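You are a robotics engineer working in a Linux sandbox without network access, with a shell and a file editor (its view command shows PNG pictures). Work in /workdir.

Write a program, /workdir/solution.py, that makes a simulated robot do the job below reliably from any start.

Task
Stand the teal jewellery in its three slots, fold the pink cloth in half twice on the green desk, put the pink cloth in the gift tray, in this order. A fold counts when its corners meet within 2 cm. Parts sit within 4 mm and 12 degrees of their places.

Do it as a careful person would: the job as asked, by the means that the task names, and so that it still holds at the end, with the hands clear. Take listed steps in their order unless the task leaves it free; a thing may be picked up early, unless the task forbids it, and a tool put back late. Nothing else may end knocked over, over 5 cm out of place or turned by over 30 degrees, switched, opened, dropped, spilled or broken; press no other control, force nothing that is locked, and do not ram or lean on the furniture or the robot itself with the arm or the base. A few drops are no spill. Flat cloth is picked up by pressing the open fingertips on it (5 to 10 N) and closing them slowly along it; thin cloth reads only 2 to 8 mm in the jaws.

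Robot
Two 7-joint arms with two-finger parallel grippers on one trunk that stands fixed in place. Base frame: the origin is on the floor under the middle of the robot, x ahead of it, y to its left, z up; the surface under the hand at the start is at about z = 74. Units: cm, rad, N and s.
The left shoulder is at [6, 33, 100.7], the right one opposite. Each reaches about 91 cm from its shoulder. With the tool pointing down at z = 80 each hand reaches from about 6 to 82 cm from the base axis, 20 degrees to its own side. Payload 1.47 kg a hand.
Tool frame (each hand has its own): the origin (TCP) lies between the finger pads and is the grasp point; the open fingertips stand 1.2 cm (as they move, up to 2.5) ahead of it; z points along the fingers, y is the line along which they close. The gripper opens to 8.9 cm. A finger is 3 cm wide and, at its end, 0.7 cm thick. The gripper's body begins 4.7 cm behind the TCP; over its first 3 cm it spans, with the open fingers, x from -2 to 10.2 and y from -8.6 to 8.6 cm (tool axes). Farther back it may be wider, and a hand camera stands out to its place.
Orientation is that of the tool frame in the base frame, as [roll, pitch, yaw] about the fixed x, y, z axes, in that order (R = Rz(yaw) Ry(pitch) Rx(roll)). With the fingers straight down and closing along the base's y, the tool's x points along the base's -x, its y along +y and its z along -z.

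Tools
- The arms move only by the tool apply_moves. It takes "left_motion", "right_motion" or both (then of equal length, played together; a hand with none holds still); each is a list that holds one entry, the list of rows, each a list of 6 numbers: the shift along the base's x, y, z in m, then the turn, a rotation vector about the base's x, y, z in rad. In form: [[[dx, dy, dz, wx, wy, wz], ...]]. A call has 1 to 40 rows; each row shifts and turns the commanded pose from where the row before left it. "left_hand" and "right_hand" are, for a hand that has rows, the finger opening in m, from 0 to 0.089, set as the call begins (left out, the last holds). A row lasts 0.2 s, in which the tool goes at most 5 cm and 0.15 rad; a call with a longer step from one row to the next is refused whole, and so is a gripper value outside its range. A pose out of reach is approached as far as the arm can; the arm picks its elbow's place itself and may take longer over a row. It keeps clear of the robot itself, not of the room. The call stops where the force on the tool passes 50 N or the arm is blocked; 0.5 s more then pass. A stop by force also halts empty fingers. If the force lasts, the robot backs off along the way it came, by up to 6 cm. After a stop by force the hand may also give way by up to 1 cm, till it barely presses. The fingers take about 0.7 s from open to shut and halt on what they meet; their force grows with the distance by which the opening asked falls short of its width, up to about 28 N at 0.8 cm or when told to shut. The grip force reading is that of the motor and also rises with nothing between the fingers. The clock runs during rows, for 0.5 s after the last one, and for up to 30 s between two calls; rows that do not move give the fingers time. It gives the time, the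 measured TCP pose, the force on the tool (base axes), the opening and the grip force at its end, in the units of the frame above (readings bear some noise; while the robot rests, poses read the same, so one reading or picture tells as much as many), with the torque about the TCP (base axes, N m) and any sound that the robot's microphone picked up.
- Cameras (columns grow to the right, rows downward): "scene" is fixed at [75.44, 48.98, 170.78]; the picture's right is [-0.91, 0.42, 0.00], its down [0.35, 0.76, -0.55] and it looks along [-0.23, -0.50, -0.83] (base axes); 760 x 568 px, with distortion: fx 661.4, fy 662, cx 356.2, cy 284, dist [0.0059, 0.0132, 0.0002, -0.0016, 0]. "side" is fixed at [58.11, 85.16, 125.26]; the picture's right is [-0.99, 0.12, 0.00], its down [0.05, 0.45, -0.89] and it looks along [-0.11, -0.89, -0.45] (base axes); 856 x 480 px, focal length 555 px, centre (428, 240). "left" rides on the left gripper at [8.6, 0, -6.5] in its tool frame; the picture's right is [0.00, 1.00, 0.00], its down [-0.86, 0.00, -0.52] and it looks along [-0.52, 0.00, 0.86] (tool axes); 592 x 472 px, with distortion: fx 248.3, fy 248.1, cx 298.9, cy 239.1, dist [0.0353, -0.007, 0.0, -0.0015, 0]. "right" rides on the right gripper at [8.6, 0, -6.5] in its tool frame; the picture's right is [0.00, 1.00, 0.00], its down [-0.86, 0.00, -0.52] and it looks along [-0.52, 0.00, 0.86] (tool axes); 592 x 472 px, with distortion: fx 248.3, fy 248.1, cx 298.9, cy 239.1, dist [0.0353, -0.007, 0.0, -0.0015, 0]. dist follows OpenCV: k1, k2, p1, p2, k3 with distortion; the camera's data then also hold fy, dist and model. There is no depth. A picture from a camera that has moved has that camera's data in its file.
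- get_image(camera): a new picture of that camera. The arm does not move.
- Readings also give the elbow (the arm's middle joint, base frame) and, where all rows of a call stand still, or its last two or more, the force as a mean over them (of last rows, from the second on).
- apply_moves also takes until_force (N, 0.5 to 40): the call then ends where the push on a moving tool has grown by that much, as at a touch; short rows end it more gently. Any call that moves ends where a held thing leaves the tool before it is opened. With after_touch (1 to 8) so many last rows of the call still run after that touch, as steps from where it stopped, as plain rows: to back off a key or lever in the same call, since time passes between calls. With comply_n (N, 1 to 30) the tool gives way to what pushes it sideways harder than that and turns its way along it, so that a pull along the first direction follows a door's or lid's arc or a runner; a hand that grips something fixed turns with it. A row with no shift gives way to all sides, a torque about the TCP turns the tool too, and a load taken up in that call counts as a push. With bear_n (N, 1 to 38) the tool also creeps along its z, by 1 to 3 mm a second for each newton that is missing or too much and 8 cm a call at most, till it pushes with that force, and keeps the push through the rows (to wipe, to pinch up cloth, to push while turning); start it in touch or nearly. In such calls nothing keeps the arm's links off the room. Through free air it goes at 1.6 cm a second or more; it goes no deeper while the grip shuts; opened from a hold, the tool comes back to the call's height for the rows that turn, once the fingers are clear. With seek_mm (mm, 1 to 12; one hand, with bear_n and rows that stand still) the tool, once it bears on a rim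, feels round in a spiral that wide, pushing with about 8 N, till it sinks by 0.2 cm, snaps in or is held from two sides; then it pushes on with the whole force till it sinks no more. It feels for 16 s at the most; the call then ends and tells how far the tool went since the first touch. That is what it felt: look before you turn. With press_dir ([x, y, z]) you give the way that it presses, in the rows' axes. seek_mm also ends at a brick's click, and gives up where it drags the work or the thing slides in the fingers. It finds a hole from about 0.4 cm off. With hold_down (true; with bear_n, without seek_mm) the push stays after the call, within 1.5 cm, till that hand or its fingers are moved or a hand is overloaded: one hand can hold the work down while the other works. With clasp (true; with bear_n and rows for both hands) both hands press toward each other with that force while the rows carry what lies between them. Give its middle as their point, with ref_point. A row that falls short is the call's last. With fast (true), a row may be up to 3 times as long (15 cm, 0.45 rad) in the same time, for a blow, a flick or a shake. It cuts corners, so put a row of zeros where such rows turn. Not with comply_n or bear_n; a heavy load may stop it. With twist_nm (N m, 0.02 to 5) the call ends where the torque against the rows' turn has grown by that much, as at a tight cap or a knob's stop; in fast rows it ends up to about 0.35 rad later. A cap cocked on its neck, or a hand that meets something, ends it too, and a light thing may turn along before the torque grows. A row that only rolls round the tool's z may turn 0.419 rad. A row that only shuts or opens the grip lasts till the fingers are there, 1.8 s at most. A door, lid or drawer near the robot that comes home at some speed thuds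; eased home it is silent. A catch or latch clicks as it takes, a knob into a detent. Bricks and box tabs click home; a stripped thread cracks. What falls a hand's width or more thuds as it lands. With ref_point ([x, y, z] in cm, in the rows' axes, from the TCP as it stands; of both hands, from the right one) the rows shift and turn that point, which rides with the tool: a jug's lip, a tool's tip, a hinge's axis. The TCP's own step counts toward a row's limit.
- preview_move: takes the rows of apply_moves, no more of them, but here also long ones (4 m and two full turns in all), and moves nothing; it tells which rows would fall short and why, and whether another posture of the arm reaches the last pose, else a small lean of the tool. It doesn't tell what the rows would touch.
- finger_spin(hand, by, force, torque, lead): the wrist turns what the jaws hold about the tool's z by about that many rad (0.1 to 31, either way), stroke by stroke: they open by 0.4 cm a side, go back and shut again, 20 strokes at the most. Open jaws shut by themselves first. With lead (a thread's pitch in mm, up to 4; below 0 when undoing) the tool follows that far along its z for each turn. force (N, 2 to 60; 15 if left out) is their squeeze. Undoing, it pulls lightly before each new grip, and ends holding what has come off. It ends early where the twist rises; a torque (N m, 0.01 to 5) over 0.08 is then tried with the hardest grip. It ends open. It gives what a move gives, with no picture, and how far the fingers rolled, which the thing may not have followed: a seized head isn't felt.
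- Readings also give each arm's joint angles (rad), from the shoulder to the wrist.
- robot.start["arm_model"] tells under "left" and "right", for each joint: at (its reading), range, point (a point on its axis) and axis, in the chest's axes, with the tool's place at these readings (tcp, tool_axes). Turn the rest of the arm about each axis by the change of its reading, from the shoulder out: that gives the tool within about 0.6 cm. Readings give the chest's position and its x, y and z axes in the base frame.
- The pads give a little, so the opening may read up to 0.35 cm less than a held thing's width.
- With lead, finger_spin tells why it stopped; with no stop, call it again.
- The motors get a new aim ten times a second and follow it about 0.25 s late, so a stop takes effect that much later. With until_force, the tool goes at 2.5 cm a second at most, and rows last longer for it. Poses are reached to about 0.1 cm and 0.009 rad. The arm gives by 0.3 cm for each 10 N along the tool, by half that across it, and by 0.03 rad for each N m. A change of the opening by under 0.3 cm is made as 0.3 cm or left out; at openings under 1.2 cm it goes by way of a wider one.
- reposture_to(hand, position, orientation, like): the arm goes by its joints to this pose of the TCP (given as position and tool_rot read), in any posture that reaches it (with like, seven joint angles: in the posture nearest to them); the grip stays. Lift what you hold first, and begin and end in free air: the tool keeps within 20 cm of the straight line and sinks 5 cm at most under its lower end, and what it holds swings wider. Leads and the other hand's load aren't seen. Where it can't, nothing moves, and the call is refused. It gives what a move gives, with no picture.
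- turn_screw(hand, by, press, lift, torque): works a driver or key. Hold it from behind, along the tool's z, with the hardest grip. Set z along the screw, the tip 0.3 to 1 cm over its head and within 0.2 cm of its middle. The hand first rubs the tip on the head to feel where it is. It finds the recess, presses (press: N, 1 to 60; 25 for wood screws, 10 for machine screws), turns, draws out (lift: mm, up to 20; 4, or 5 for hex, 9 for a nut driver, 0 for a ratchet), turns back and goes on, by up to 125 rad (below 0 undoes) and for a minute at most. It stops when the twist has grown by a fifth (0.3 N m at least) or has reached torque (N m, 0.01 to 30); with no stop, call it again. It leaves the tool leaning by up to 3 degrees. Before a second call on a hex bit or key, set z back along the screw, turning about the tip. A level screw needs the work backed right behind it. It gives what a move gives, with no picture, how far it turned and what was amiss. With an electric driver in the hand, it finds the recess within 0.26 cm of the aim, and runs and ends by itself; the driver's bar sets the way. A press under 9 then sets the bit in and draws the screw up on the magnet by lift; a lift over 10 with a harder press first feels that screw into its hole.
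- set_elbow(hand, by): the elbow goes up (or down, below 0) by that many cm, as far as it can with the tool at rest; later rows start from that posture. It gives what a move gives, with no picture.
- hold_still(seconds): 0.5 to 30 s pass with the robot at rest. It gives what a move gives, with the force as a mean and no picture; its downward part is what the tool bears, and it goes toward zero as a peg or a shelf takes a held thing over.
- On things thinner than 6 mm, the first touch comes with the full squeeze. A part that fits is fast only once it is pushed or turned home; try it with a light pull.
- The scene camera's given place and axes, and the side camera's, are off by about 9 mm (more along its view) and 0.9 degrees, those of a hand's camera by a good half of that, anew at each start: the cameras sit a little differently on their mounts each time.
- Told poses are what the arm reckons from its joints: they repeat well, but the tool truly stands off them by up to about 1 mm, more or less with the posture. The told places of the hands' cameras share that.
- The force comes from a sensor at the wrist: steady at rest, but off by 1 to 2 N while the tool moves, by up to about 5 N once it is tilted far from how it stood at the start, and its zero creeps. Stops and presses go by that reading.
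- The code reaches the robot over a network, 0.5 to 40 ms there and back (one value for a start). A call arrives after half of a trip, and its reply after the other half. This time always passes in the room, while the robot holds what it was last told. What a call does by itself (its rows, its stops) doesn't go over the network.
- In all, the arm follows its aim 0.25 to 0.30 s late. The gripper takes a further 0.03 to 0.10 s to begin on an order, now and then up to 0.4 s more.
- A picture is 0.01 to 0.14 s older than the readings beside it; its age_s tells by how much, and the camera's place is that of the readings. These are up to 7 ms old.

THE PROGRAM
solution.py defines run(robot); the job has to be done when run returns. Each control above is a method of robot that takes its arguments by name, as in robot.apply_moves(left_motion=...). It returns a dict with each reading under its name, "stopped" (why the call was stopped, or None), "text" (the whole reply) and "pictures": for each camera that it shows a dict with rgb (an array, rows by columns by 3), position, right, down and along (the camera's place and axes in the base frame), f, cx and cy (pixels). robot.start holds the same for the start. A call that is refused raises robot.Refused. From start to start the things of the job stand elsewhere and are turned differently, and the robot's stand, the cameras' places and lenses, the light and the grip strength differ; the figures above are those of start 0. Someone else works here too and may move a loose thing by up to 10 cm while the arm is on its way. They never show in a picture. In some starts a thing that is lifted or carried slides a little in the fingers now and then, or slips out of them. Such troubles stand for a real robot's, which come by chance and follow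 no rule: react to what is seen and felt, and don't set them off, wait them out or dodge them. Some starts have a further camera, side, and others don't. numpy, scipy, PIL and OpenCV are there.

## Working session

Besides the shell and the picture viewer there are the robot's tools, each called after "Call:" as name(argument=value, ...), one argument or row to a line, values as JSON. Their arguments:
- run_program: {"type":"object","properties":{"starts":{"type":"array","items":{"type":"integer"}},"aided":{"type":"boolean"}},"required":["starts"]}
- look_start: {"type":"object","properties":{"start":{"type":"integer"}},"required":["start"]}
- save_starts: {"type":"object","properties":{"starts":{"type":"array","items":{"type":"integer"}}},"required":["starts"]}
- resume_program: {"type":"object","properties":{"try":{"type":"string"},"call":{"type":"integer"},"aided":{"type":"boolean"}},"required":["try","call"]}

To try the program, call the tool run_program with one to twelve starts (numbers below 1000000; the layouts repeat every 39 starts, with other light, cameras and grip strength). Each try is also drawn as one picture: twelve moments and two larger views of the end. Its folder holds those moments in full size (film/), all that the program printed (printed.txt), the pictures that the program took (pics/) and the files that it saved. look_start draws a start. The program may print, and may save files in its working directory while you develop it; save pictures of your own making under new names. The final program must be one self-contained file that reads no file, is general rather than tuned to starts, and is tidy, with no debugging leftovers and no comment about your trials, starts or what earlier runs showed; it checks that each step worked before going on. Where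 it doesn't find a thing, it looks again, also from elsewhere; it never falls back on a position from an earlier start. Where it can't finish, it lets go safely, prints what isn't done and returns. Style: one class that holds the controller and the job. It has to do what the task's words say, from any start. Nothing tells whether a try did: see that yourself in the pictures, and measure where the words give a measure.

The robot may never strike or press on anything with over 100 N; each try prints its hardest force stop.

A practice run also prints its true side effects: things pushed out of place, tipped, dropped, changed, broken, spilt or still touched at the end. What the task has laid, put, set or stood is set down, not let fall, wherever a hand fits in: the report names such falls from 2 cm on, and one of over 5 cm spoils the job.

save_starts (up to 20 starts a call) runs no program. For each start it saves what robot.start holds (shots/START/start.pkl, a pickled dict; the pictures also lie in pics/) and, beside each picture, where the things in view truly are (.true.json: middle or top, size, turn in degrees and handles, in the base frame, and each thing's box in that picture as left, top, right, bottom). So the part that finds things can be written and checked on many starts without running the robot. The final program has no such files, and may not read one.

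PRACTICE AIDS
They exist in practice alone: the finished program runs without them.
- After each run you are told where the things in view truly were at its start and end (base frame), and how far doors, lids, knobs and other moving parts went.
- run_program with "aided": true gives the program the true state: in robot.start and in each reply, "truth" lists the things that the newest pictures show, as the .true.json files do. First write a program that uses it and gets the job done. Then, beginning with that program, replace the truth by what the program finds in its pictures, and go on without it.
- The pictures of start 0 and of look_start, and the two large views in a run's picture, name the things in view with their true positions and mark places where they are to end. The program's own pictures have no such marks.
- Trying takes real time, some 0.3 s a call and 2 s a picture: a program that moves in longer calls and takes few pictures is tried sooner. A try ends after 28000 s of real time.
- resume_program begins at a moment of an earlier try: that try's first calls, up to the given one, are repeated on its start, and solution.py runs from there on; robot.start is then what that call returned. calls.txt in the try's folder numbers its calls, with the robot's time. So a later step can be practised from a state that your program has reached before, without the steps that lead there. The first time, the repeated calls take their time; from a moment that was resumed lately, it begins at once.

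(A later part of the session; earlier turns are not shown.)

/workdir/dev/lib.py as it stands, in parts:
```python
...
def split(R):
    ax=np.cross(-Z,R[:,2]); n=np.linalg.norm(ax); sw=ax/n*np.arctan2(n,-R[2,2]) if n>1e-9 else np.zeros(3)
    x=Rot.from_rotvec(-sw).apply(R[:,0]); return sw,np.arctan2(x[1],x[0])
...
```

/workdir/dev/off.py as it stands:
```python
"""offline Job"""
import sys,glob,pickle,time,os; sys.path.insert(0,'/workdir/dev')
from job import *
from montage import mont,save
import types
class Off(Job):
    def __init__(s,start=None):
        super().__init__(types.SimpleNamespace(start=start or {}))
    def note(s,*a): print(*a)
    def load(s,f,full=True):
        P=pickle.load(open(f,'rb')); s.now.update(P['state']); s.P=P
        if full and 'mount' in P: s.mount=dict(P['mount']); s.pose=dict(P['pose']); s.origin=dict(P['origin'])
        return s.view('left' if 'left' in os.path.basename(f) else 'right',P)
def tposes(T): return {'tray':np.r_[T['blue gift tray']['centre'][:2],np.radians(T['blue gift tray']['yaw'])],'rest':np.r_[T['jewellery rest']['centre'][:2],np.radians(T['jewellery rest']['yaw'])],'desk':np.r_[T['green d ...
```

```bash
cd /workdir; cat dev/part_debug.py; cat dev/x41.py; cat dev/t_cg2.py; ls -d runs/12[0-5]_* | cut -d_ -f1 | sort | uniq -c
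```

```text
import pickle, time, traceback
np.set_printoptions(precision=2, suppress=True, linewidth=200)
VAR = dict(G1=dict(along=0, inset=2.7, off=0, w=8.6, push=3, narrow=0, L=13.6, H=13.6, R=5.6, stroke=2.4),
           AX=dict(along=7.4, inset=2.4, off=0, w=7.8, push=8, narrow=2.4, L=13, H=11, R=4.9, stroke=3.5),
           OS=dict(along=6.3, inset=3.1, off=-np.pi / 2, w=8.2, push=8, narrow=2.4, L=10.7, H=8.7, R=4, stroke=0))
class Dev(Job):
    def __init__(self, robot):
        super().__init__(robot); self.n = 0; self.T = {}; self.calls = 0; self.t0 = time.time()
        self.f = open('log.txt', 'w', buffering=1); self.see(robot.start)
    def see(self, o):
        if o.get('truth'): self.T.update({t['name']: t for t in o['truth']})
    def note(self, *a):
        print(f"{self.now['clock']:6.1f} #{self.calls}", *[np.round(x, 2) if isinstance(x, (float, np.ndarray)) else x for x in a], file=self.f)
    def call(self, control, **k):
        o = super().call(control, **k); self.see(o); self.calls += 1
        hs = [h for h in SIDE if h + '_motion' in k or k.get('hand') == h]
        for h in hs:
            print(f"   {self.now['clock']:6.1f} #{self.calls} {control[:5]} {h[0]} n{len(k.get(h + '_motion', [[]])[0])}", self.position(h), 'F', self.force(h), 'w', self.opening(h), self.now[h + '_gripper_force'],
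                  'q', np.array(self.now[h + '_joint angles']), (o.get('stopped') or '')[:70], *[l[:110] for l in o['text'].split('\n') if 'reach' in l or 'sound' in l or 'heard' in l or 'short' in l], file=self.f)
        return o
    def view(self, hand, shot):
        v = super().view(hand, shot); self.n += 1; v['n'] = self.n
        cv2.imwrite(f'p{self.n:03d}_{hand}.jpg', shot['rgb'][..., ::-1], [cv2.IMWRITE_JPEG_QUALITY, 92])
        state = {k: x for k, x in self.now.items() if k.startswith(('left_', 'right_', 'clock'))}
        pickle.dump(dict(shot, hand=hand, state=state, truth=dict(self.T), mount=dict(self.mount), pose=dict(self.pose), origin=dict(self.origin), calls=self.calls), open(f'p{self.n:03d}_{hand}.pkl', 'wb'))
        c = self.T.get('pink cloth')
        for nm in PIECES:
            t = self.T.get('teal resin ' + nm)
            if t and hand == 'right' and np.linalg.norm(np.array(t['centre']) - self.position(hand)) < 7: self.note('true offset', nm, (np.array(t['centre']) - self.position(hand)) @ self.axes(hand), t['tilt'])
        self.note('pic', self.n, hand, *([c['own_corners'], c['lies_open']] if c and self.cloth_log else []))
        return v
    V = VAR['OS']
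    cloth_log = False; k = 0; peeks = False
    def peek(self):
        self.note('peek', self.true().round(1).tolist(), self.T.get('pink cloth', {}).get('centre'), *[np.r_[self.fingertips(h), self.force(h)] for h in self.holding()])
        if not self.peeks: return
        cam = self.peeks if isinstance(self.peeks, str) else 'side' if 'side' in self.robot.start['pictures'] else 'scene'
        self.k += 1; cv2.imwrite(f'c{self.k:02d}_{cam}.jpg', self.call('get_image', camera=cam)['pictures'][cam]['rgb'][..., ::-1])
    @staticmethod
    def area(outline): return cv2.contourArea(np.float32(outline[:, :2]))
    def true(self): return np.array(self.T['pink cloth']['own_corners']) if 'pink cloth' in self.T else np.zeros((0, 3))
    top = None; story = []
    def px(self, p): return int((self.top_c[1] + 25 - p[1]) * 8), int((self.top_c[0] + 25 - p[0]) * 8)
    def save_top(self): cv2.imwrite(self.top_f, self.top[..., ::-1])
    def cloth_outline(self, views, *a, **k):
        o = super().cloth_outline(views, *a, **k)
        c = self.top_c = np.array([self.pose['desk'][0], self.bench()[1] if o is None else o[:, 1].mean()])
        im = self.top = np.ascontiguousarray(self.from_above(views[0], c - 25, c + 25, 0.125, 74.2, 'rgb')[1][::-1, ::-1].clip(0, 255).astype(np.uint8))
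        if o is not None:
            for p in o[::4]: cv2.circle(im, self.px(p), 0, (255, 255, 255), -1)
            for t in self.tips(o): cv2.circle(im, self.px(t['point']), 3, (255, 255, 0), 1)
            cv2.putText(im, f"{self.area(o) / CLOTH ** 2:.2f}", (330, 22), 0, 0.7, (255, 255, 255), 2)
        for i, q in enumerate(self.true()): cv2.circle(im, self.px(q), 2, (0, 0, 255), -1); cv2.putText(im, str(i), self.px(q), 0, 0.6, (0, 0, 255), 2)
        self.k += 1; self.top_f = f'c{self.k:02d}_top.jpg'; self.save_top()
        pickle.dump(dict(outline=o, corners=self.true(), pose=dict(self.pose), pics=[v['n'] for v in views], calls=self.calls), open(self.top_f[:-3] + 'pkl', 'wb'))
        self.note('TOP', self.k, None if o is None else self.area(o) / CLOTH ** 2, self.true().round(1).tolist(), self.gaps() if len(self.true()) else '')
        self.story.append(None if o is None else round(self.area(o) / CLOTH ** 2, 2))
        return o
    def pinch(self, poses, opening, *a, **k):
        if self.top is not None:
            for h, (p, R) in poses.items():
                for sd in (-1, 1): cv2.line(self.top, *[self.px(p + R @ [x, sd * opening / 2, TIP]) for x in (-1.5, 1.5)], (0, 255, 0) if h == 'left' else (0, 255, 255), 2)
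            self.save_top()
        r = super().pinch(poses, opening, *a, **k); self.note('PINCH', r, *[self.opening(h) for h in poses]); return r
    def restore(self, run):
        import glob
        P = pickle.load(open(sorted(glob.glob(f'/workdir/runs/{run}/p[0-9]*.pkl'))[-1], 'rb'))
        self.mount, self.pose, self.origin = P['mount'], P['pose'], P['origin']
    def variant(self):
        import json
        V = json.load(open('/workdir/dev/variants.json')); json.dump(V[1:], open('/workdir/dev/variants.json', 'w')); return V[0]
    def gaps(self):
        C = self.true()[:, :2]; return [round(float(np.linalg.norm(C[i] - C[k])), 1) for i, k in ((0, 1), (1, 2), (2, 3), (3, 0), (0, 2), (1, 3))]
    def quick_start(self):
        HOLDS['rest'] = (6.0, [((4, 0, 74.4), 0), ((7, 0, 74.4), np.pi)])
        self.survey(); self.go_home('left'); self.park_rest(); self.note('bench', self.bench())
    def calibrate(self, views):
        super().calibrate(views); self.note('mount', self.mount, self.pose)
def run(robot):
    job = Dev(robot)
    try: MAIN(job)
    except Exception: traceback.print_exc(file=job.f); print(traceback.format_exc()[-400:])
    job.note('real', time.time() - job.t0)
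def MAIN(job): job.run()
class Enough(Exception): pass
def rel(j):
    C = j.true(); return f"{(C - C.mean(0))[:, :2].round(1).tolist()} z {np.round(C[:, 2] - 74, 1)} max {max(j.gaps())} top {j.T['pink cloth']['top_z'] - 74:.1f}"
def gap1(j):
    G = j.gaps(); return min(max(G[0], G[2]), max(G[1], G[3]))
def gap3(j):
    C = j.true(); return round(float(np.linalg.norm(C[:, None] - C, axis=2).max()), 1)
def wrap_stage(j, name, st):
    f = getattr(j, name)
    def g(*a, **k):
        st['folding'] = name not in ('pack', 'spread')
        if name == 'pack': st['folding'] = True
        j.note('R', name, 'begin'); r = f(*a, **k); j.note('R', name, 'end', r if isinstance(r, (bool, np.bool_)) else '', rel(j))
        j.story.append({'first_fold': f"F1={gap1(j)}", 'second_fold': f'F2={gap3(j)}', 'even_up': f'E={gap3(j)}', 'pack': f'P={gap3(j)}{"" if r else "x"}', 'spread': ''}[name]); st['folding'] = name != 'pack' and st['folding']; return r
    setattr(j, name, g)
def MAIN(j):
    look = j.look_at_cloth; st = dict(folding=False); neat = j.neat; limit = 400
    j.quick_start()
    def limited():
        if j.now['clock'] > limit + 140 * st['folding']: raise Enough
        return look()
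    j.look_at_cloth = limited
    for n in ('first_fold', 'second_fold', 'even_up', 'pack', 'spread'): wrap_stage(j, n, st)
    def use(name):
        j.V = VAR[name]; j.note('VAR', name); j.story.append(name)
    def seen(folds):
        o = j.look_at_cloth(); j.story.pop(); neat(o, folds); j.story.append(f"b{j.measure(o, folds)[1][1]:.1f}"); return o
    rng = np.random.default_rng()
    try:
        o = j.look_at_cloth()
        while True:
            o = j.flatten(o); j.first_fold(o); o = seen(1)
            if not (gap1(j) < 3.5 and max(j.gaps()) > 25): continue
            j.second_fold(o); o = seen(2)
            order = [*rng.permutation(['AX', 'OS']), 'G1', *rng.permutation(['AX', 'OS', 'G1']), *rng.permutation(['AX', 'OS', 'G1'])]
            for name in order:
                if gap3(j) > 6: return
                use(str(name))
                if j.now['clock'] > 450:
                    j.pack(o); return
                j.even_up(o); o = seen(2)
            return
    except Enough: pass
    finally: print(' '.join(str(x) for x in j.story if x != '').replace(' 0.', ' .'))
import sys,glob,re,numpy as np,ast
np.set_printoptions(precision=1,suppress=True,linewidth=200,sign=' ',floatmode='fixed')
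d=np.array([1,1,0])/2**.5; n=np.array([-1,1,0])/2**.5
def g(C): return '%4.1f'%np.linalg.norm(C[:,None]-C,axis=2).max()
for run in sorted(glob.glob(f'/workdir/runs/{sys.argv[1]}*')):
    L=[l for l in open(run+'/log.txt') if not l.startswith('   ')]; st=None
    for l in L:
        if ' VAR ' in l: var=l.split()[-1]
        m=re.search(r'R (even_up|pack) (begin|end)',l)
        if m and m[2]=='begin': st=m[1]; k=0; out=f'{run[-3:]} {var} {st[0]} {g(top)} |'; det=''
        elif m: st=None; print(out,det)
        if ' TOP ' in l: top=np.array(ast.literal_eval(re.search(r'\[\[.*?\]\]',l)[0]))
        if st and 'PINCH' in l: out+=' w'+l.split()[-1]
        if st and 'peek' in l:
            C=np.array(ast.literal_eval(re.search(r'\[\[.*?\]\]',l)[0])); k+=1; out+=' '+g(C)
            h=re.findall(r'\[([-\d. ]+)\]',l)
            if h and k==1: f=np.array(h[-1].split(),float)[:3]; X=C-f; det+=f'a{X@d} c{X@n} z{X[:,2]}'
     12 runs/120
      1 runs/121
      1 runs/122
     12 runs/123
     12 runs/124
     12 runs/125
```

```bash
cd /workdir; for r in runs/120_*; do echo -n "${r: -3} "; grep -v "^$" $r/printed.txt | tail -1 | cut -c1-170; done; ls dev/x3[5-9].py dev/x40.py dev/old_* ; grep -l "path3" dev/*.py; cat dev/t_pack.py | head -30
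```

```text
464 0.2 .75 .87 .91 s-2.8 .91 .93 s2.1 .89 .9 s-2.2 .99 .99 .99 s0.4 F1H=1.6 .49 F2=3.3 .23 x P=1.8 .26 x |
469 0.17 .57 .89 .95 .99 1.0 s0.6 S0.2 .89 .99 1.0 s0.5 F1H=0.9 .51 F2=2.8 .24 x P=3.1 .28 x |
471 0.26 .51 .24 .31 .57 .61 .94 .97 .98 .98 .98 .98 s2.0 .99 1.0 .99 .99 .99 .99 s-1.6
473 RuntimeError: the tray was not found
477 0.23 .17 .2 .36 .38 .56 .77 .95 .95 .95 .95 .95 .95 s0.9 .55 .74
479 0.16 .58 .92 .95 1.0 s0.2 S0.4 .89 .99 s0.0 H0.3 .77 .99 1.01 s0.3 F1H=1.9 .51 F2=2.3 .24 x P=2.3 .26 x |
481 0.24 .44 .47 .77 .9 .92 s-4.2 .93 .97 .96 .97 .98 s0.7 F1S=1.4 .49 x F2=3.4 .22 x P=4.3 .28 x | .21 .29 .29
483 0.19 .22 .54 .67 .69 .96 .99 .99 s0.2 F1H=0.7 .5 F2=2.3 .23 x P=2.4 .26 x |
486 0.24 .56 .76 .26 .33 .62 .94 .96 s-1.3 .98 .99 .98 .98 .98 .98 s-1.6
491 0.2 .57 .99 .99 s0.0 H0.3 .8 1.0 .99 s-0.2 S0.3 .88 1.0 1.0 s-0.2 F1S=0.3 .48 F2=2.3 .24 x P=2.6 .29 x |
492 0.25 .75 .95 .97 .98 .71 s0.5 .95 .99 1.0 1.0 1.0 s0.3 F1H=1.3 .51 F2=1.5 .24 x P=4.4 .28 x |
495 0.17 .53 .87 .9 .88 .88 s0.6 .87 1.0 1.0 s0.1 F1S=0.5 .5 F2=1.5 .23 x P=1.9 .27 x |
dev/old_cloth_033.py
dev/old_cloth_058.py
dev/old_cloth_060.py
dev/old_cloth_062.py
dev/old_cloth_075.py
dev/old_cloth_079.py
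dev/old_cloth_090.py
dev/old_cloth_103.py
dev/old_cloth_115.py
dev/old_cloth_120.py
dev/old_cloth_123.py
dev/x35.py
dev/x36.py
dev/x37.py
dev/x38.py
dev/x39.py
dev/x40.py
dev/old_cloth_115.py
dev/old_cloth_120.py
import sys; sys.path.insert(0,'/workdir/dev')
from off import *; from truth import *
for s in range(39):
    j=Off(); j.pose=tposes(truth(s)); j.seated=list(PIECES)
    pull=0
    for n in PIECES:
        c,a=j.seat(n); pull=max(pull,max(range(12), key=lambda pull: j.plan_piece(n,(c-pull*unit(0),a))[2]))
    tray=j.pose['tray']; o=[]
    for way in (tray[2],tray[2]+np.pi):
      for ac in(np.pi/2,-np.pi/2):
        R=tool(way+ac,np.radians(25),way+np.pi)
        pts=[place(tray,COMPARTMENT)+g*unit(way)+h*UP for g,h in((-12,15),(-3,7),(5,1),(8,1),(8,9))]
        o.append((round(min(j.spare('right',p-TIP*R[:,2],R,2.3) for p in pts),1),int(np.degrees(wrap(way))),int(np.degrees(ac))))
    print(s,j.pose['desk'][0].round()-25,(j.pose['desk'][1]+44.7).round(),j.pose['tray'][:2].round(),int(np.degrees(j.pose['tray'][2])),'pull',pull,max(o))
```

```bash
cd /workdir; for r in runs/125_*; do grep -H "force" $r/log.txt | grep -i "50\|passed\|over" | cut -c1-260 | head -3; done; grep -h "path3" dev/x3*.py dev/old*.py | head -8 | cut -c1-600
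```

```text
runs/125_start643/log.txt:    416.0 #228 apply r n1 [48.08  0.88 76.5 ] F [-0.3  0.2  3.1] w 3.88 3.1 q [ 0.69  0.52 -0.01  1.96  0.01  0.65  0.68] stopped in row 1 (right hand): the force on the tool passed its limit 
runs/125_start648/log.txt:    329.0 #182 apply r n1 [47.91 -9.29 76.52] F [ 0.1 -0.1  2.6] w 3.8 2.8 q [0.5  0.38 0.01 2.2  0.   0.56 0.61] stopped in row 1 (right hand): the force on the tool passed its limit 
runs/125_start652/log.txt:    393.0 #206 apply r n1 [50.08  0.64 77.15] F [-0.4 -0.1  2.4] w 0.43 25.7 q [ 0.64  0.55  0.01  1.89 -0.01  0.7  -0.91] stopped in row 1 (right hand): the force on the tool changed by as muc
runs/125_start652/log.txt:    506.9 #280 apply r n2 [ 54.81 -20.79  77.39] F [-0.3  0.2  2. ] w 2.44 0.2 q [ 0.59  0.44 -0.35  2.1   0.24  0.64  0.8 ] stopped in row 2 (right hand): the force on the tool changed by as muc
runs/125_start687/log.txt:    388.4 #213 apply r n1 [47.92 -9.45 76.55] F [-0.8 -0.3  5.3] w 2.53 0.2 q [ 0.26  0.38  0.24  2.21 -0.17  0.56  0.65] stopped in row 1 (right hand): the force on the tool passed its limit 
runs/125_start691/log.txt:    351.6 #196 apply r n1 [50.17  0.67 77.14] F [-0.2  0.2  2.5] w 1.12 28.5 q [ 0.53  0.56  0.13  1.89 -0.1   0.7  -0.85] stopped in row 1 (right hand): the force on the tool changed by as muc
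runs/125_start691/log.txt:    362.3 #204 apply r n2 [50.15  4.11 77.02] F [ 0.  -0.4  1.9] w 2.48 0.0 q [ 0.58  0.62  0.14  1.78 -0.13  0.74 -0.79] stopped in row 2 (right hand): the force on the tool changed by as muc
runs/125_start721/log.txt:    297.9 #174 apply r n2 [50.    1.67 77.23] F [ 0.1 -0.7  2.1] w 0.57 16.4 q [ 0.48  0.57  0.2   1.86 -0.16  0.72 -0.81] stopped in row 2 (right hand): the force on the tool changed by as muc
runs/125_start730/log.txt:    350.2 #190 apply r n9 [50.04  0.72 77.19] F [-0.4  0.6  2.1] w 0.48 27.8 q [ 0.52  0.55  0.15  1.89 -0.12  0.7  -0.84] stopped in row 9 (right hand): the force on the tool changed by as muc
runs/125_start730/log.txt:    351.3 #191 apply r n1 [50.03  0.73 77.16] F [0.1 0.7 2.6] w 0.48 27.8 q [ 0.52  0.55  0.15  1.9  -0.12  0.69 -0.83] stopped in row 1 (right hand): the force on the tool changed by as muc
            swings = [np.radians(lean) * unit(facing) - np.radians(trail) * unit(way) for *_, trail, lean in self.V['path3']]
                    for (gone, aside, height, *_), swing in zip(self.V['path3'], swings)]
            swings = [np.radians(lean) * unit(facing) - np.radians(trail) * unit(way) for *_, trail, lean in self.V['path3']]
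                    for (gone, aside, height, *_), swing in zip(self.V['path3'], swings)]
```

```bash
cd /workdir; python3 dev/t_cg2.py 124 2>&1 | cut -c1-200 | head -40; cat dev/x40.py | head -12 | cut -c1-300; ls runs/120_start464 | grep -v "^[pc][0-9]" | head; for r in runs/12[345]_*; do echo -n "${r:5:3} ${r: -3} "; grep -v "^$" $r/printed.txt | tail -1 | cut -c1-200; done
```

```text
562 G3 e  3.5 | w1.01  3.5 27.2 14.9 15.9 15.8 a[-1.5 -0.5  0.2  0.4] c[-0.3 -0.4 -0.4 -0.3] z[ 1.8 -1.6  1.6  1.3]
565 G1 e  3.8 | w0.36  2.1  2.2  2.1  1.8  3.2 a[-0.0 -0.2 -1.1  0.2] c[-0.0 -0.2 -0.2  0.1] z[ 1.5  2.6  1.9  0.6]
565 PC e  3.2 | w0.17  3.0 16.9 10.0 11.4 11.5 a[-1.9 -3.1 -3.6 -1.0] c[-0.7 -0.9 -0.4  1.1] z[-1.9 -1.1 -1.7 -1.8]
570 G2 e  3.9 | w0.32  2.7  2.7  2.5  3.2  3.5 a[-2.2 -1.0 -0.5 -0.1] c[-0.1 -0.0 -0.1  0.1] z[ 0.9  0.3  2.4  2.5]
570 PB e  3.5 | w0.38  3.3  3.2  3.3  2.8  3.3 a[-3.9 -2.7 -1.8 -1.7] c[-1.1 -0.6 -0.2 -0.1] z[ 1.5 -1.1  2.0  2.0]
570 PA e  3.3 | w0.32  3.6 19.8  7.1  7.4  7.6 a[-3.2 -2.7 -1.2 -1.2] c[-1.3 -1.3 -0.2 -0.2] z[ 0.6 -1.9  1.2  1.1]
574 G3 e  5.1 | w0.29  1.7  1.6  1.7  3.2  4.3 a[-1.0  0.2 -0.1 -0.1] c[ 0.1  0.3  0.1  0.1] z[ 1.3  0.1  1.1  0.7]
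574 PA e  4.3 | w0.29  3.5 19.6  4.4  4.7  4.7 a[-2.5 -0.6 -1.2 -2.3] c[ 0.3  2.3  2.3  0.1] z[ 0.6 -1.5 -1.4  0.5]
574 PC e  4.7 | w0.19  4.9 20.4  3.2  3.1  3.4 a[-2.5  2.0  1.5 -2.0] c[-0.2  0.9  0.2 -0.8] z[-0.1 -1.8 -1.6 -0.8]
574 G1 e  3.4 | w0.29  2.9  2.9  2.9  3.0  3.2 a[-1.2  1.5  1.1 -0.7] c[-0.3  0.7  0.5 -0.1] z[ 1.0  0.6  0.4  2.0]
574 PB p  3.2 | w0.48  3.7  3.8  3.8  3.8  3.8 a[-4.1 -1.0 -1.5 -2.5] c[ 0.2  0.2  0.1 -0.0] z[ 0.3 -0.2  0.6  3.2]
577 G1 e  2.4 | w0.4  3.0  3.0  3.1  2.9  3.6 a[-1.3 -2.1  0.5 -1.1] c[ 0.1 -0.3 -0.1 -0.0] z[ 2.2 -0.1  1.1  2.7]
577 PA e  3.6 | w0.68  3.4 20.4  5.8  6.6  6.7 a[-4.3 -4.1 -1.1 -2.2] c[-0.2 -1.1 -0.4 -0.1] z[-1.2 -1.9 -0.3  0.6]
581 G3 e  5.1 | w0.28  4.9 20.8 13.7 16.1 16.8 a[ 0.6  0.6  0.7  2.5] c[-0.1  0.1  0.0 -0.8] z[ 0.1 -0.0  1.4  4.4]
601 G1 e  2.1 | w0.32  2.6  2.6  2.7  2.2  1.4 a[ 0.6 -0.4 -0.9 -0.3] c[ 0.2  0.2  0.1  0.1] z[ 2.0 -0.4  2.2  1.8]
601 PC e  1.4 | w0.2  3.0 18.8  9.2  9.0  9.4 a[-1.8 -2.2 -2.8 -2.0] c[ 0.8  1.0  0.6 -1.0] z[-0.7 -1.9  0.5 -1.9]
604 G1 e  1.6 | w0.32  2.1  2.1  2.1  2.3  1.3 a[-1.5 -1.4 -1.6  0.1] c[-0.1 -0.0 -0.1  0.1] z[ 2.8  1.2  1.0  2.2]
604 PA e  1.3 | w0.32  3.7 22.7  6.0  4.6  4.6 a[-4.4 -4.4 -4.4 -3.2] c[-0.3  0.4 -0.4 -0.5] z[ 0.9 -1.9 -1.9  1.5]
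604 PB e  4.6 | w0.39  3.9  4.3  4.2  4.6  5.2 a[-2.3 -3.6 -3.6 -2.3] c[-0.3 -1.0 -0.3 -0.3] z[ 0.4  0.8 -1.3  2.4]
604 G1 e  5.2 | w0.44  1.1  1.1  1.1  2.6  3.1 a[-1.1 -1.2 -1.5 -1.2] c[-0.0 -0.0 -0.1  0.1] z[ 0.2  1.0  1.2  1.2]
604 PC p  3.1 | w0.21  3.4 22.7 23.2 22.7 22.9 a[-1.4 -2.4 -2.4 -2.2] c[ 2.4 -0.0 -0.9  0.9] z[-1.8 -1.9 -1.9 -1.4]
616 G3 e  1.9 | w0.37  4.3 21.1  7.8  6.9  6.7 a[-2.2 -1.6 -2.2 -1.9] c[ 0.0  0.1  0.2  1.3] z[ 2.1  1.9  1.7 -2.0]
class Enough(Exception): pass
def rel(j):
    C = j.true(); return f"{(C - C.mean(0))[:, :2].round(1).tolist()} z {np.round(C[:, 2] - 74, 1)} max {max(j.gaps())} top {j.T['pink cloth']['top_z'] - 74:.1f}"
def gap1(j):
    G = j.gaps(); return min(max(G[0], G[2]), max(G[1], G[3]))
def gap3(j):
    C = j.true(); return round(float(np.linalg.norm(C[:, None] - C, axis=2).max()), 1)
def wrap_stage(j, name, st):
    f = getattr(j, name)
    def g(*a, **k):
        st['folding'] = name not in ('pack', 'spread')
        if name == 'pack': st['folding'] = True
calls.txt
film
film.png
log.txt
pics
printed.txt
solution.py
123 507 0.24 .54 .88 .86 .83 .87 .27 .65
123 510 0.25 .27 .47 .83 .84 .97 .87 .85
123 512 0.17 .48 .73 .46 .45 .42 .96 .97 .99 F1=0.6 .51 F2=2.6 .27 E=1.8 .26 .22 P=2.2
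123 516 0.23 .18 .16 .2 .27 .29 .39
123 518 0.16 .23 .37 .5 .9 .84 .97 .98 F1=1.3 .49 F2=2.6 .26 E=2.2 .23 .23 P=2.4
123 520 0.23 .24 .44 .84 .85 .89 .9 .96 .96 F1=1.8 .48 F2=1.2 .25 E=8.1 .18 x
123 523 0.2 .65 .97 .99 F1=0.6 .5 F2=2.9 .25 E=2.2 .24 .22 P=2.3
123 526 0.18 .62 .95 .99 F1=1.3 .49 F2=2.3 .26 E=0.9 .25 .19 x P=2.1
123 531 0.26 .85 .9 .94 .99 F1=1.1 .51 F2=4.0 .26 x E=8.1 .23 x .24 .27
123 535 0.21 .56 .95 .98 .99 F1=0.8 .51 F2=2.4 .27 E=2.0 .24 .24 P=1.8
123 538 0.14 .14 .14 .43 .82 .96 .99 F1=0.1 .49 F2=1.6 .26 E=10.8 .26 x .22
123 542 0.2 .53 .97 .98 .98 .99 F1=1.7 .48 F2=2.6 .25 E=2.5 .22 x .24 P=2.1
124 562 0.2 .63 .96 .92 .98 F1=0.4 b0.4 F2=3.5 b1.4 G3 E=15.8 b0.5
124 565 0.18 .84 .94 .97 .99 F1=0.6 b0.8 F2=3.8 b1.6 G1 E=3.2 b0.2 PC E=11.5 b1.4
124 570 0.26 .82 .89 .97 .98 F1=0.8 b0.2 F2=3.9 b1.9 G2 E=3.5 b1.2 PB E=3.3 b1.3 PA E=7.6 b1.6
124 574 0.21 .64 .97 .99 .99 F1=1.0 b0.7 F2=5.1 b2.0 G3 E=4.3 b1.7 PA E=4.7 b1.5 PC E=3.4 b1.0 G1 E=3.2 b1.0 PB .24 P=3.8x
124 577 0.24 .87 .88 .88 .98 1.0 F1=0.4 b0.2 F2=2.4 b0.5 G1 E=3.6 b0.3 PA E=6.7 b1.8
124 581 0.2 .49 .95 .95 .98 .99 1.0 F1=1.4 b0.8 F2=5.1 b3.0 G3 E=16.8 b1.2
124 601 0.2 .63 .85 .97 .99 F1=0.8 b0.2 F2=2.1 b1.5 G1 E=1.4 b1.1 PC E=9.4 b1.7
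124 604 0.18 .53 .86 .98 .99 F1=0.9 b0.6 F2=1.6 b0.6 G1 E=1.3 b0.2 PA E=4.6 b1.8 PB E=5.2 b1.4 G1 E=3.1 b1.5 PC .24 P=22.9x
124 609 0.26 .8 .83 .96 .94 .98 .96 .93
124 613 0.21 .61 .72 .97 .99 F1=0.6 b0.5 F2=7.9 b0.2 .43 .45
124 616 0.24 .72 .93 .95 .98 .98 F1=0.6 b0.6 F2=1.9 b1.1 G3 E=6.7 b1.5
124 620 0.2 .53 .83 .88 .79 .56 .34
125 640 0.2 .52 .88 .98 1.0 1.01 F1=0.7 b0.2 F2=1.0 b0.3 AX E=9.3 b0.3
125 643 0.18 .47 .67 .9 .9 .97 .98 F1=0.4 b0.6 F2=0.5 b0.4 OS E=1.8 b0.5 AX E=2.9 b0.3 G1 .25 P=2.2
125 648 0.26 .87 .83 .98 1.0 1.01 F1=1.2 b0.6 F2=2.9 b0.9 OS E=2.6 b0.3 AX E=12.6 b0.7
125 652 0.21 .55 .87 .9 .97 1.0 F1=1.6 b0.8 F2=1.8 b0.3 AX E=3.4 b0.5 OS E=3.9 b1.7 G1 .24 P=9.8x
125 655 0.24 .87 .88 .91 .91 .91 .91 .97 .99 F1=0.5 b0.5 F2=3.7 b0.9 AX E=8.1 b1.5
125 679 0.21 .55 .93 .98 1.01 F1=0.6 b0.4 F2=2.2 b1.6 OS E=1.5 b0.3 AX E=6.8 b1.3
125 682 0.18 .58 .97 .99 1.01 F1=0.7 b0.4 F2=2.5 b1.6 AX E=2.4 b0.9 OS E=4.6 b1.0 G1 E=4.1 b0.3 OS E=3.9 b0.5 G1 .24 P=3.0
125 687 0.26 .83 .86 .85 .98 1.0 1.02 F1=0.2 b0.5 F2=0.8 b0.2 OS E=2.9 b0.5 AX E=6.1 b0.3
125 691 0.2 .63 .94 .96 .95 .97 1.0 F1=0.4 b0.7 F2=1.1 b0.4 AX E=10.6 b0.7
125 694 0.24 .46 .44 .53 .44 .63 .97 1.0
125 721 0.18 .45 .9 .97 F1=0.4 b0.7 F2=2.0 b1.0 AX E=2.0 b0.9 OS E=1.7 b0.5 G1 E=1.9 b1.5 G1 E=1.7 b0.8 OS .24 P=2.1
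125 730 0.21 .58 .58 .93 .97 .98 F1=0.5 b0.5 F2=1.4 b0.4 AX E=1.5 b0.2 OS E=2.0 b0.6 G1 E=3.8 b0.4 OS .24 P=3.8
```

```bash
cd /workdir; grep -n "path3" runs/120_start464/solution.py | tail -2 | cut -c1-900; grep -n "V = \|VAR" runs/120_start464/solution.py | cut -c1-400; for r in 464 469 479 481 483 491 492 495; do echo == $r; grep -v "^   " runs/120_start$r/log.txt | awk '/R second_fold begin/,0' | grep "R second_fold end\|R pack end\|NEAT 2\|plan" | head -5 | cut -c1-230; done
```

```text
1487:                    for (gone, aside, height, *_), swing in zip(self.V['path3'], swings)]
1601:             path3=((-22, 0, 22.4, 0, 30), (-18, 1, 15.4, 10, 25), (-13, 3, 9.4, 10, 10), (-8, 4.3, 6.4, 10, 0), (-3, 4.6, 4.4, 10, 0), (4.8, 4.6, 3.2, 10, 0)))
1599:    V = dict(w1=5.2, n1=1.4, gain=0.22, plus=0.15, t1=0.43, b1=4, path1=((26, 15.3), (17, 11.8), (12, 8.3), (4, 2), (0, 1.2)),
1640:        V = json.load(open('/workdir/dev/variants.json')); json.dump(V[1:], open('/workdir/dev/variants.json', 'w')); return V[0]
1656:VARS = dict(S=dict(w1=4, n1=0), M=dict(w1=5.2, n1=1.4), H=dict(w1=7.2, n1=2.4))
1670:        if name == 'first_fold': st['v'] = j.chance.choice(list(st['names'])); j.V = dict(j.V, **VARS[st['v']])
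1675:    v = VARS[name]; C0 = ordered(j); idx = [int(np.argmin(np.linalg.norm(j.true() - c, axis=1))) for c in C0]; a = unit(heading(C0[2:].mean(0) - C0[:2].mean(0)))
1687:        v = j.variant(); j.restore(v['run']); j.V = dict(j.V, **v); j.peeks = v.get('cam', False); st['names'] = v['names']; until = j.now['clock'] + v['time']; limit = until + 100
== 464
 469.2 #261 R second_fold end True [[-0.5, 1.4], [-0.1, -0.4], [1.3, -1.4], [-0.6, 0.4]] z [0.1 0.1 0.1 0.2] max 3.3 top 4.3 -0.55 [-28.2  -28.26 -27.48 -25.87]
 473.1 #263 NEAT 2 [ 0.1  -1.57 -2.73 -1.14] [1.18 1.43 1.22 1.46]
 475.2 #264 plan [-0.79 -0.78 -2.58 -6.55]
 491.7 #269 R pack end  [[-0.6, 0.1], [0.1, -0.1], [1.1, 0.2], [-0.6, -0.2]] z [1.3 3.1 3.5 1.6] max 1.8 top 3.6 -0.71 [-28.8  -28.49 -28.12 -27.5 ]
 503.8 #276 NEAT 2 [-1.34  0.35  0.58 -0.7 ] [1.49 0.8  1.47 1.47]
== 469
 420.3 #243 R second_fold end True [[-0.8, 1.4], [0.7, 0.7], [0.0, -1.3], [0.1, -0.8]] z [0.1 0.  0.2 0.1] max 2.8 top 4.2 0.18 [-26.38 -28.69 -27.58 -27.54]
 424.2 #245 NEAT 2 [ 2.48 -1.26  0.62 -4.35] [2.45 1.03 0.79 0.39]
 426.4 #246 plan [-0.79 -1.86 -0.1  -0.25]
 446.4 #252 R pack end  [[-1.9, -1.0], [0.9, 0.3], [0.5, 0.9], [0.5, -0.2]] z [0.5 0.9 0.5 0.6] max 3.1 top 2.6 1.41 [-26.67 -28.56 -28.48 -26.14]
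 459.9 #259 NEAT 2 [-0.08  0.86 -0.08  1.7 ] [1.34 0.81 0.74 0.77]
== 479
 469.5 #262 R second_fold end True [[-0.9, 1.2], [0.9, -0.2], [-0.1, -0.6], [0.1, -0.4]] z [0.1 0.1 0.1 0.1] max 2.3 top 4.0 0.57 [-27.23 -28.92 -28.38 -26.92]
 473.5 #264 NEAT 2 [ 0.9  -0.74 -1.65 -2.8 ] [1.09 1.26 1.   1.11]
 475.3 #265 plan [-0.08 -1.54  -inf -0.06]
 492.0 #270 R pack end  [[-1.5, -0.4], [0.4, 0.9], [0.5, -0.3], [0.7, -0.0]] z [0.5 0.5 0.6 0.5] max 2.3 top 3.0 0.73 [-27.2  -28.84 -28.25 -26.9 ]
 503.8 #277 NEAT 2 [ 0.4   0.33 -0.05 -0.7 ] [1.   0.92 1.64 0.73]
== 481
 478.4 #271 R second_fold end True [[-0.1, -2.0], [-1.4, 1.2], [-0.2, -0.1], [1.6, 0.8]] z [0.1 0.1 0.1 0. ] max 3.4 top 4.1 0.95 [-27.5  -27.3  -25.92 -26.19]
 482.2 #273 NEAT 2 [-0.93 -3.53 -1.54 -0.97] [1.17 1.55 0.85 1.75]
 484.7 #274 plan [ 0.91  0.75 -0.1  -0.3 ]
 504.4 #280 R pack end  [[2.0, 1.5], [-0.8, 1.0], [-1.6, -0.1], [0.4, -2.5]] z [4.6 1.9 0.8 1.7] max 4.3 top 4.6 -0.2 [-27.76 -26.15 -24.89 -26.36]
 517.6 #287 NEAT 2 [ 0.47 -0.74 -0.22  1.49] [1.5  1.92 0.85 1.04]
== 483
 427.2 #234 R second_fold end True [[0.7, -0.4], [0.7, -0.3], [-1.2, 0.9], [-0.0, -0.1]] z [0.1 0.1 0.1 0.6] max 2.3 top 3.9 1.11 [-27.64 -28.44 -29.1  -26.95]
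 431.2 #236 NEAT 2 [ 0.32 -1.04 -1.83 -2.58] [1.14 1.41 0.91 1.13]
 433.1 #237 plan [0.99 -inf -inf 0.98]
 449.6 #242 R pack end  [[0.6, -0.2], [0.7, -0.6], [-0.9, 1.2], [-0.4, -0.4]] z [0.7 0.7 0.9 0.5] max 2.4 top 2.5 0.98 [-27.52 -28.08 -28.79 -27.15]
 459.1 #249 NEAT 2 [ 0.09  0.26 -0.14  0.31] [1.39 0.76 0.74 1.27]
== 491
 427.7 #242 R second_fold end True [[-0.8, 1.1], [0.0, 0.0], [0.5, -0.8], [0.2, -0.3]] z [0.1 0.7 0.1 0.3] max 2.3 top 4.0 0.55 [-26.9  -28.62 -28.84 -27.84]
 431.6 #244 NEAT 2 [ 0.21 -0.94 -1.77 -1.37] [1.37 0.79 0.8  0.83]
 433.7 #245 plan [ -inf -0.55  0.47  -inf]
 450.1 #250 R pack end  [[0.2, 1.4], [-0.0, -1.2], [-0.1, -0.1], [-0.0, -0.1]] z [1.  0.5 1.  0.6] max 2.6 top 2.3 -0.29 [-29.1  -28.1  -26.59 -27.67]
 460.7 #257 NEAT 2 [-0.67  0.83  1.91  0.99] [1.   1.02 0.88 0.93]
== 492
 445.1 #255 R second_fold end True [[-0.8, 0.3], [0.6, -0.2], [0.2, -0.4], [0.0, 0.2]] z [0.1 0.1 0.5 0.4] max 1.5 top 4.1 -0.63 [-28.39 -27.98 -28.79 -28.42]
 449.1 #257 NEAT 2 [-0.32 -0.79  0.7  -0.61] [0.53 1.01 1.08 1.49]
 451.7 #258 plan [-0.11 -0.24 -2.79 -4.34]
 471.7 #264 R pack end  [[-2.5, -1.2], [0.4, -0.3], [1.1, 1.3], [1.0, 0.1]] z [0.8 0.8 1.  0.6] max 4.4 top 3.5 1.41 [-26.16 -28.48 -28.   -24.82]
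 485.4 #271 NEAT 2 [-1.66  1.47  0.26  2.75] [1.97 0.87 0.79 0.82]
== 495
 463.6 #244 R second_fold end True [[-0.4, 0.0], [-0.3, 0.5], [0.1, 0.0], [0.8, -0.5]] z [0.7 0.6 0.1 0.1] max 1.5 top 4.0 0.7 [-28.79 -27.86 -28.28 -28.63]
 467.6 #246 NEAT 2 [ 0.48 -0.73 -2.52 -0.99] [1.27 0.52 1.03 1.18]
 469.6 #247 plan [ 0.92  0.91 -1.99 -1.62]
 488.8 #253 R pack end  [[0.5, 0.3], [0.2, -0.7], [-0.6, 1.0], [-0.2, -0.7]] z [0.5 0.5 1.  1. ] max 1.9 top 3.0 0.47 [-27.45 -28.8  -28.16 -27.9 ]
 500.9 #260 NEAT 2 [0.3  1.47 0.28 0.49] [0.71 0.78 0.81 0.85]
```

```bash
cd /workdir; cat dev/pk2.py | head -20; python3 - <<'E'
import glob,cv2,numpy as np,pickle
ims=[]
for r in (464,469,479,481,483,491,492,495):
    L=open(f'/workdir/runs/120_start{r}/log.txt').read().split('R second_fold end')[1]
    import re
    ks=re.findall(r' TOP (\d+) ',L)[:2]
    col=[]
    for k in ks:
        f=f'/workdir/runs/120_start{r}/c{int(k):02d}_top'
        P=pickle.load(open(f+'.pkl','rb')); im=cv2.imread(f+'.jpg')
        o=P['outline']; c=np.array([P['pose']['desk'][0],o[:,1].mean()]); m=o.mean(0)
        x,y=int((c[1]+25-m[1])*8),int((c[0]+25-m[0])*8)
        im=cv2.copyMakeBorder(im,150,150,150,150,0)[y+50:y+250,x+50:x+250]
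        cv2.putText(im,str(r),(2,14),0,.5,(0,255,255),1); col.append(im)
    ims.append(np.vstack(col))
cv2.imwrite('/workdir/view/a.png',np.hstack(ims))
E
```

```text
import cv2,glob,numpy as np,sys
ims=[]
for pat in sys.argv[1:]:
    run,name=pat.split('/')
    for f in sorted(glob.glob(f'/workdir/runs/{run}*/{name}*.jpg')):
        im=cv2.imread(f); b,g,r=[im[...,i].astype(int) for i in range(3)]
        m=((r-g>45)&(b>g-12)).astype(np.uint8); n,l,st,c=cv2.connectedComponentsWithStats(m)
        if n>1:
            k=1+np.argmax(st[1:,4]); x,y,w,h=st[k,:4]; s=min(max(w,h)//2+25,280); cx,cy=x+w//2,y+h//2
            im=cv2.copyMakeBorder(im,300,300,300,300,0)[cy+300-s:cy+300+s,cx+300-s:cx+300+s]
        im=cv2.resize(im,(400,400),interpolation=cv2.INTER_CUBIC); cv2.putText(im,f.split('runs/')[1][:3]+' '+f.split('start')[1][:-4],(3,14),0,0.5,(0,255,255),1); ims.append(im)
W=min(4,len(ims))
while len(ims)%W: ims.append(ims[0]*0)
cv2.imwrite('/workdir/view/a.png',np.vstack([np.hstack(ims[i:i+W]) for i in range(0,len(ims),W)]))
```

View /workdir/view/a.png

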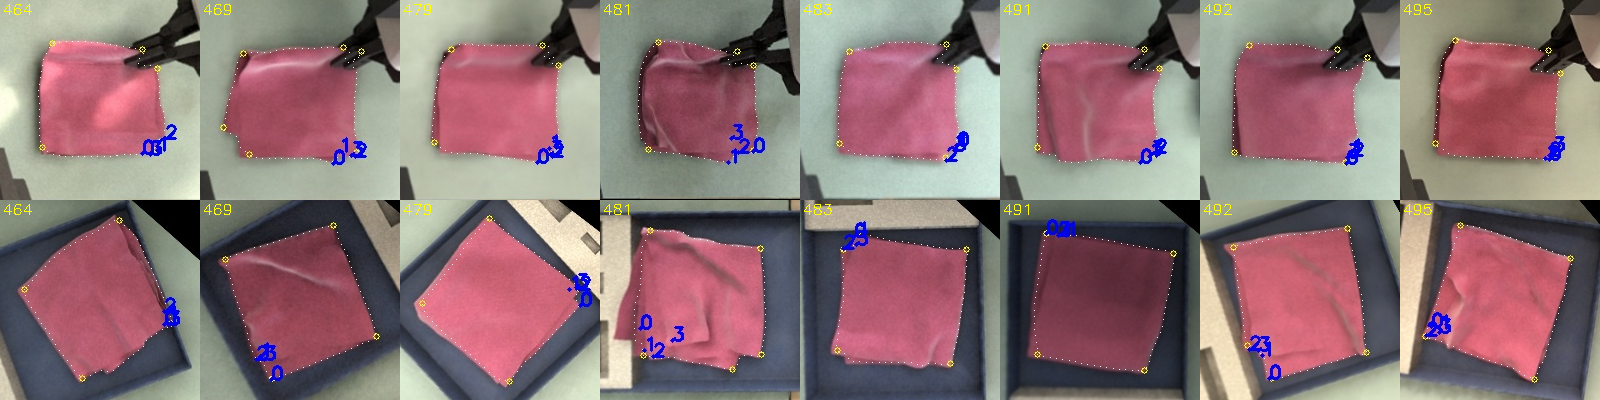

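```bash
cd /workdir; sed -n 1599,1603p runs/120_start464/solution.py | cut -c1-500; cat dev/t_f3.py | head -30; python3 dev/t_f3.py 125 2>&1 | cut -c1-220 | head -30
```

```text
    V = dict(w1=5.2, n1=1.4, gain=0.22, plus=0.15, t1=0.43, b1=4, path1=((26, 15.3), (17, 11.8), (12, 8.3), (4, 2), (0, 1.2)),
             w2=7.2, n2=2.4, s2=-0.1, t2=0.35, up=0.85, path2=((-6, 15.5), (-4, 8), (3, 6), (11, 2.8), (17.5, 1.6)), b3=0, si=0.17, sp=2.5, sd=1.2, sides=((3, 2), (0, 1), (2, 1), (3, 0)), bias=0.55, yaw=0.2, tamp=0,
             path3=((-22, 0, 22.4, 0, 30), (-18, 1, 15.4, 10, 25), (-13, 3, 9.4, 10, 10), (-8, 4.3, 6.4, 10, 0), (-3, 4.6, 4.4, 10, 0), (4.8, 4.6, 3.2, 10, 0)))
    cloth_log = False; k = 0; peeks = False
    def peek(self):
import sys,glob,re,numpy as np,ast
np.set_printoptions(precision=1,suppress=True,linewidth=200,sign=' ',floatmode='fixed')
A=[]
for run in sorted(sum((glob.glob(f'/workdir/runs/{a}*') for a in sys.argv[1:]),[])):
    L=[l for l in open(run+'/log.txt') if not l.startswith('   ')]; st=None; pk=[]
    for l in L:
        if ' TOP ' in l: top=np.array(ast.literal_eval(re.search(r'\[\[.*?\]\]',l)[0]))
        if 'peek' in l: pk.append(np.array(ast.literal_eval(re.search(r'\[\[.*?\]\]',l)[0])))
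        if 'R first_fold begin' in l:
            o=np.argsort((np.arctan2(*(top-top.mean(0))[:,1::-1].T)-np.pi/2)%(2*np.pi)); flat=top[o]; sh=(np.linalg.norm(flat[0]-flat[2])-np.linalg.norm(flat[1]-flat[3]))/2**.5
        if 'R second_fold begin' in l: f1=top[o]; pk=[]
        if 'R second_fold end' in l and len(pk)>1:
            X=np.array(ast.literal_eval(re.search(r'\[\[.*?\]\]',l)[0]))[o]; H=pk[0][o]; H=H-H.mean(0); Y=pk[1][o]; Y=Y-Y.mean(0)
            print(run[-12:-9],run[-3:],o,f'sh{sh:5.1f}','F1 far',(f1[0]-f1[3])[:2],'near',(f1[1]-f1[2])[:2],'| hang y',H[:,1],'z',H[:,2],'| laid x',Y[:,0],'y',Y[:,1],'| x',X[:,0],'y',X[:,1]); A.append(np.r_[X[:,0],X[:,1],(f1[0]-f1[3])[:2],(f1[1]-f1[2])[:2],H[:,1],H[:,2]])
A=np.array(A); print('mean',A.mean(0)); print('sd  ',A.std(0))
125 640 [ 2  1  0  3] sh -0.1 F1 far [ 0.3  0.3] near [-0.1  0.7] | hang y [ 0.2  0.3 -0.5 -0.2] z [-0.2 -0.1  0.5 -0.1] | laid x [-0.0 -0.1 -0.1  0.3] y [-0.0  0.4 -0.1 -0.3] | x [-0.1 -0.1  0.0  0.2] y [-0.1  0.5  0.1 
125 643 [ 1  0  3  2] sh -0.1 F1 far [ 0.1 -0.2] near [-0.2  0.4] | hang y [-0.1  0.0 -0.2  0.1] z [-0.1 -0.2  0.4  0.0] | laid x [-0.1 -0.2  0.1  0.3] y [-0.1  0.0 -0.1  0.1] | x [-0.1 -0.2  0.1  0.3] y [-0.1  0.0 -0.1 
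125 648 [ 0  3  2  1] sh -0.2 F1 far [ 1.2  0.3] near [ 0.6  0.1] | hang y [-1.2  1.4  0.6 -1.0] z [-0.3 -0.6  0.2  0.7] | laid x [-0.5 -0.7 -0.1  1.4] y [-0.4  0.8  0.3 -0.8] | x [-0.5 -0.7 -0.1  1.4] y [-0.5  0.9  0.4 
125 652 [ 0  3  2  1] sh -0.6 F1 far [ 0.3  0.9] near [-0.2  1.6] | hang y [ 0.7  0.2 -0.9  0.0] z [-0.2  0.2  0.6 -0.4] | laid x [-0.1 -0.0  0.2 -0.0] y [ 0.7 -0.1 -0.8  0.2] | x [-0.1 -0.1  0.2  0.0] y [ 0.7 -0.0 -0.8 
125 655 [ 0  3  2  1] sh  0.2 F1 far [ 0.0  0.1] near [ 0.4  0.3] | hang y [ 1.8 -0.5 -1.9  0.7] z [-1.1  0.5  0.6  0.2] | laid x [-0.8  0.1  0.1  0.7] y [ 2.1 -1.3 -1.5  0.8] | x [-0.9  0.1  0.1  0.6] y [ 2.1 -1.2 -1.5 
125 679 [ 2  1  0  3] sh  0.3 F1 far [ 0.6  0.2] near [ 0.5  0.2] | hang y [ 1.0 -0.1 -0.8 -0.0] z [-1.4  0.5  0.8  0.1] | laid x [-1.1  0.3  0.3  0.5] y [ 1.1 -0.5 -0.8  0.1] | x [-1.0  0.2  0.2  0.6] y [ 1.1 -0.4 -0.8 
125 682 [ 1  0  3  2] sh  0.0 F1 far [ 0.0  0.4] near [-0.3  0.6] | hang y [-0.1  1.0 -0.3 -0.6] z [-0.0 -0.9  0.7  0.3] | laid x [ 0.4 -1.2  0.2  0.6] y [-0.2  1.1 -0.1 -0.7] | x [ 0.4 -1.2  0.3  0.6] y [-0.2  1.1 -0.0 
125 687 [ 1  0  3  2] sh -0.0 F1 far [ 0.1  0.2] near [ 0.1  0.1] | hang y [ 0.4 -0.3 -0.1 -0.1] z [-0.2  0.1  0.2 -0.2] | laid x [ 0.2 -0.1 -0.3  0.3] y [ 0.2 -0.2  0.2 -0.2] | x [ 0.2 -0.2 -0.3  0.3] y [ 0.1 -0.1  0.2 
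125 691 [ 1  0  3  2] sh -0.3 F1 far [-0.4  0.2] near [-0.4  0.1] | hang y [ 0.4 -0.1 -0.3 -0.1] z [-0.3 -0.5  1.1 -0.2] | laid x [-0.1 -0.6  0.6  0.0] y [ 0.4 -0.1 -0.2 -0.0] | x [-0.1 -0.5  0.6  0.1] y [ 0.4 -0.1 -0.2 
125 721 [ 1  0  3  2] sh -0.3 F1 far [-0.2  0.2] near [-0.3  0.2] | hang y [-0.2  0.6 -0.1 -0.1] z [ 0.4 -1.1  0.6  0.2] | laid x [ 0.5 -1.3  0.2  0.5] y [-0.2  0.6 -0.0 -0.3] | x [ 0.5 -1.3  0.2  0.5] y [-0.2  0.6 -0.0 
125 730 [ 3  2  1  0] sh -0.6 F1 far [-0.3  0.2] near [-0.5  0.2] | hang y [ 0.6 -0.8  0.1  0.2] z [-0.2 -0.2  0.6 -0.3] | laid x [ 0.0 -0.0 -0.0  0.0] y [ 0.7 -0.8 -0.1  0.2] | x [-0.1 -0.2  0.2  0.0] y [ 0.7 -0.7 -0.3 
mean [-0.2 -0.4  0.1  0.4  0.4  0.1 -0.3 -0.1  0.2  0.3 -0.0  0.4  0.3  0.2 -0.4 -0.1 -0.4 -0.2  0.6  0.0]
sd   [ 0.5  0.5  0.2  0.4  0.7  0.7  0.5  0.5  0.4  0.2  0.4  0.4  0.7  0.6  0.6  0.4  0.5  0.5  0.2  0.3]
```

```bash
cd /workdir; for f in dev/old_cloth_0{62,75,79,90}.py dev/old_cloth_1{03,15}.py; do echo "== $f"; awk '/def second_fold|def pack|def take_|def plan_pack|def lift/{p=1} p&&/"""/{print; p=0}' $f | cut -c1-170; done; grep -l "def MAIN" dev/x*.py | while read f; do grep -m1 "^#" $f | cut -c1-150; done | tail -20; for r in runs/125_*; do echo -n "${r: -3}:$(grep -m1 'R second_fold end' $r/log.txt | cut -c1-12) "; done
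```

```text
== dev/old_cloth_062.py
        """Lift the strip by the middles of its long sides and draw it over the desk's front edge, doubled."""
        """The best tool path over one of the tray's sides into its compartment, and the way that it goes."""
        """Lift the folded cloth by its last crease and draw it into the compartment; false if out of reach."""
        """Look whether the cloth lies folded in the tray's compartment."""
== dev/old_cloth_075.py
        """Lift the strip by the middles of its long sides and draw it over the desk's front edge, doubled."""
        """The best tool path over one of the tray's sides into its compartment, and the way that it goes."""
        """Lift the folded cloth by its last crease and draw it into the compartment; false if out of reach."""
        """Look whether the cloth lies folded in the tray's compartment."""
== dev/old_cloth_079.py
        """Lift the strip by the middles of its long sides and draw it over the desk's front edge, doubled."""
        """The best tool path over one of the tray's sides into its compartment, and the way that it goes."""
        """Lift the folded cloth by its last crease and draw it into the compartment; false if out of reach."""
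        """Look whether the cloth lies folded in the tray's compartment."""
== dev/old_cloth_090.py
        """Lift the strip by the middles of its long sides and draw it over the desk's front edge, doubled."""
        """The best tool path that lands the cloth beside the tray and draws it over the rim, and the way that it goes."""
        """Lift the folded cloth by its last crease and draw it into the compartment; false if out of reach."""
        """Look whether the cloth lies folded in the tray's compartment."""
== dev/old_cloth_103.py
        """Lift the strip by the middles of its long sides and draw it over the desk's front edge, doubled."""
        """The best tool path that lands the cloth beside the tray and draws it over the rim, and the way that it goes."""
        """Lift the folded cloth by its last crease and draw it into the compartment; false if out of reach.
        """Look whether the cloth lies folded in the tray's compartment."""
== dev/old_cloth_115.py
        """Lift the strip by the middles of its long sides and draw it over the desk's front edge, doubled.
        """The tool path that lands the hanging cloth beside the tray and draws it over the rim, and the way that it goes."""
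        """Lift the folded cloth by the end of its last crease and draw it into the compartment."""
        """Look whether the cloth lies folded in the tray's compartment."""
640: 314.0 #168  643: 396.9 #214  648: 309.9 #168  652: 354.0 #181  655: 410.5 #219  679: 302.6 #164  682: 288.5 #152  687: 369.0 #199  691: 313.7 #171  694: 721: 258.7 #149  730: 312.8 #166  
```

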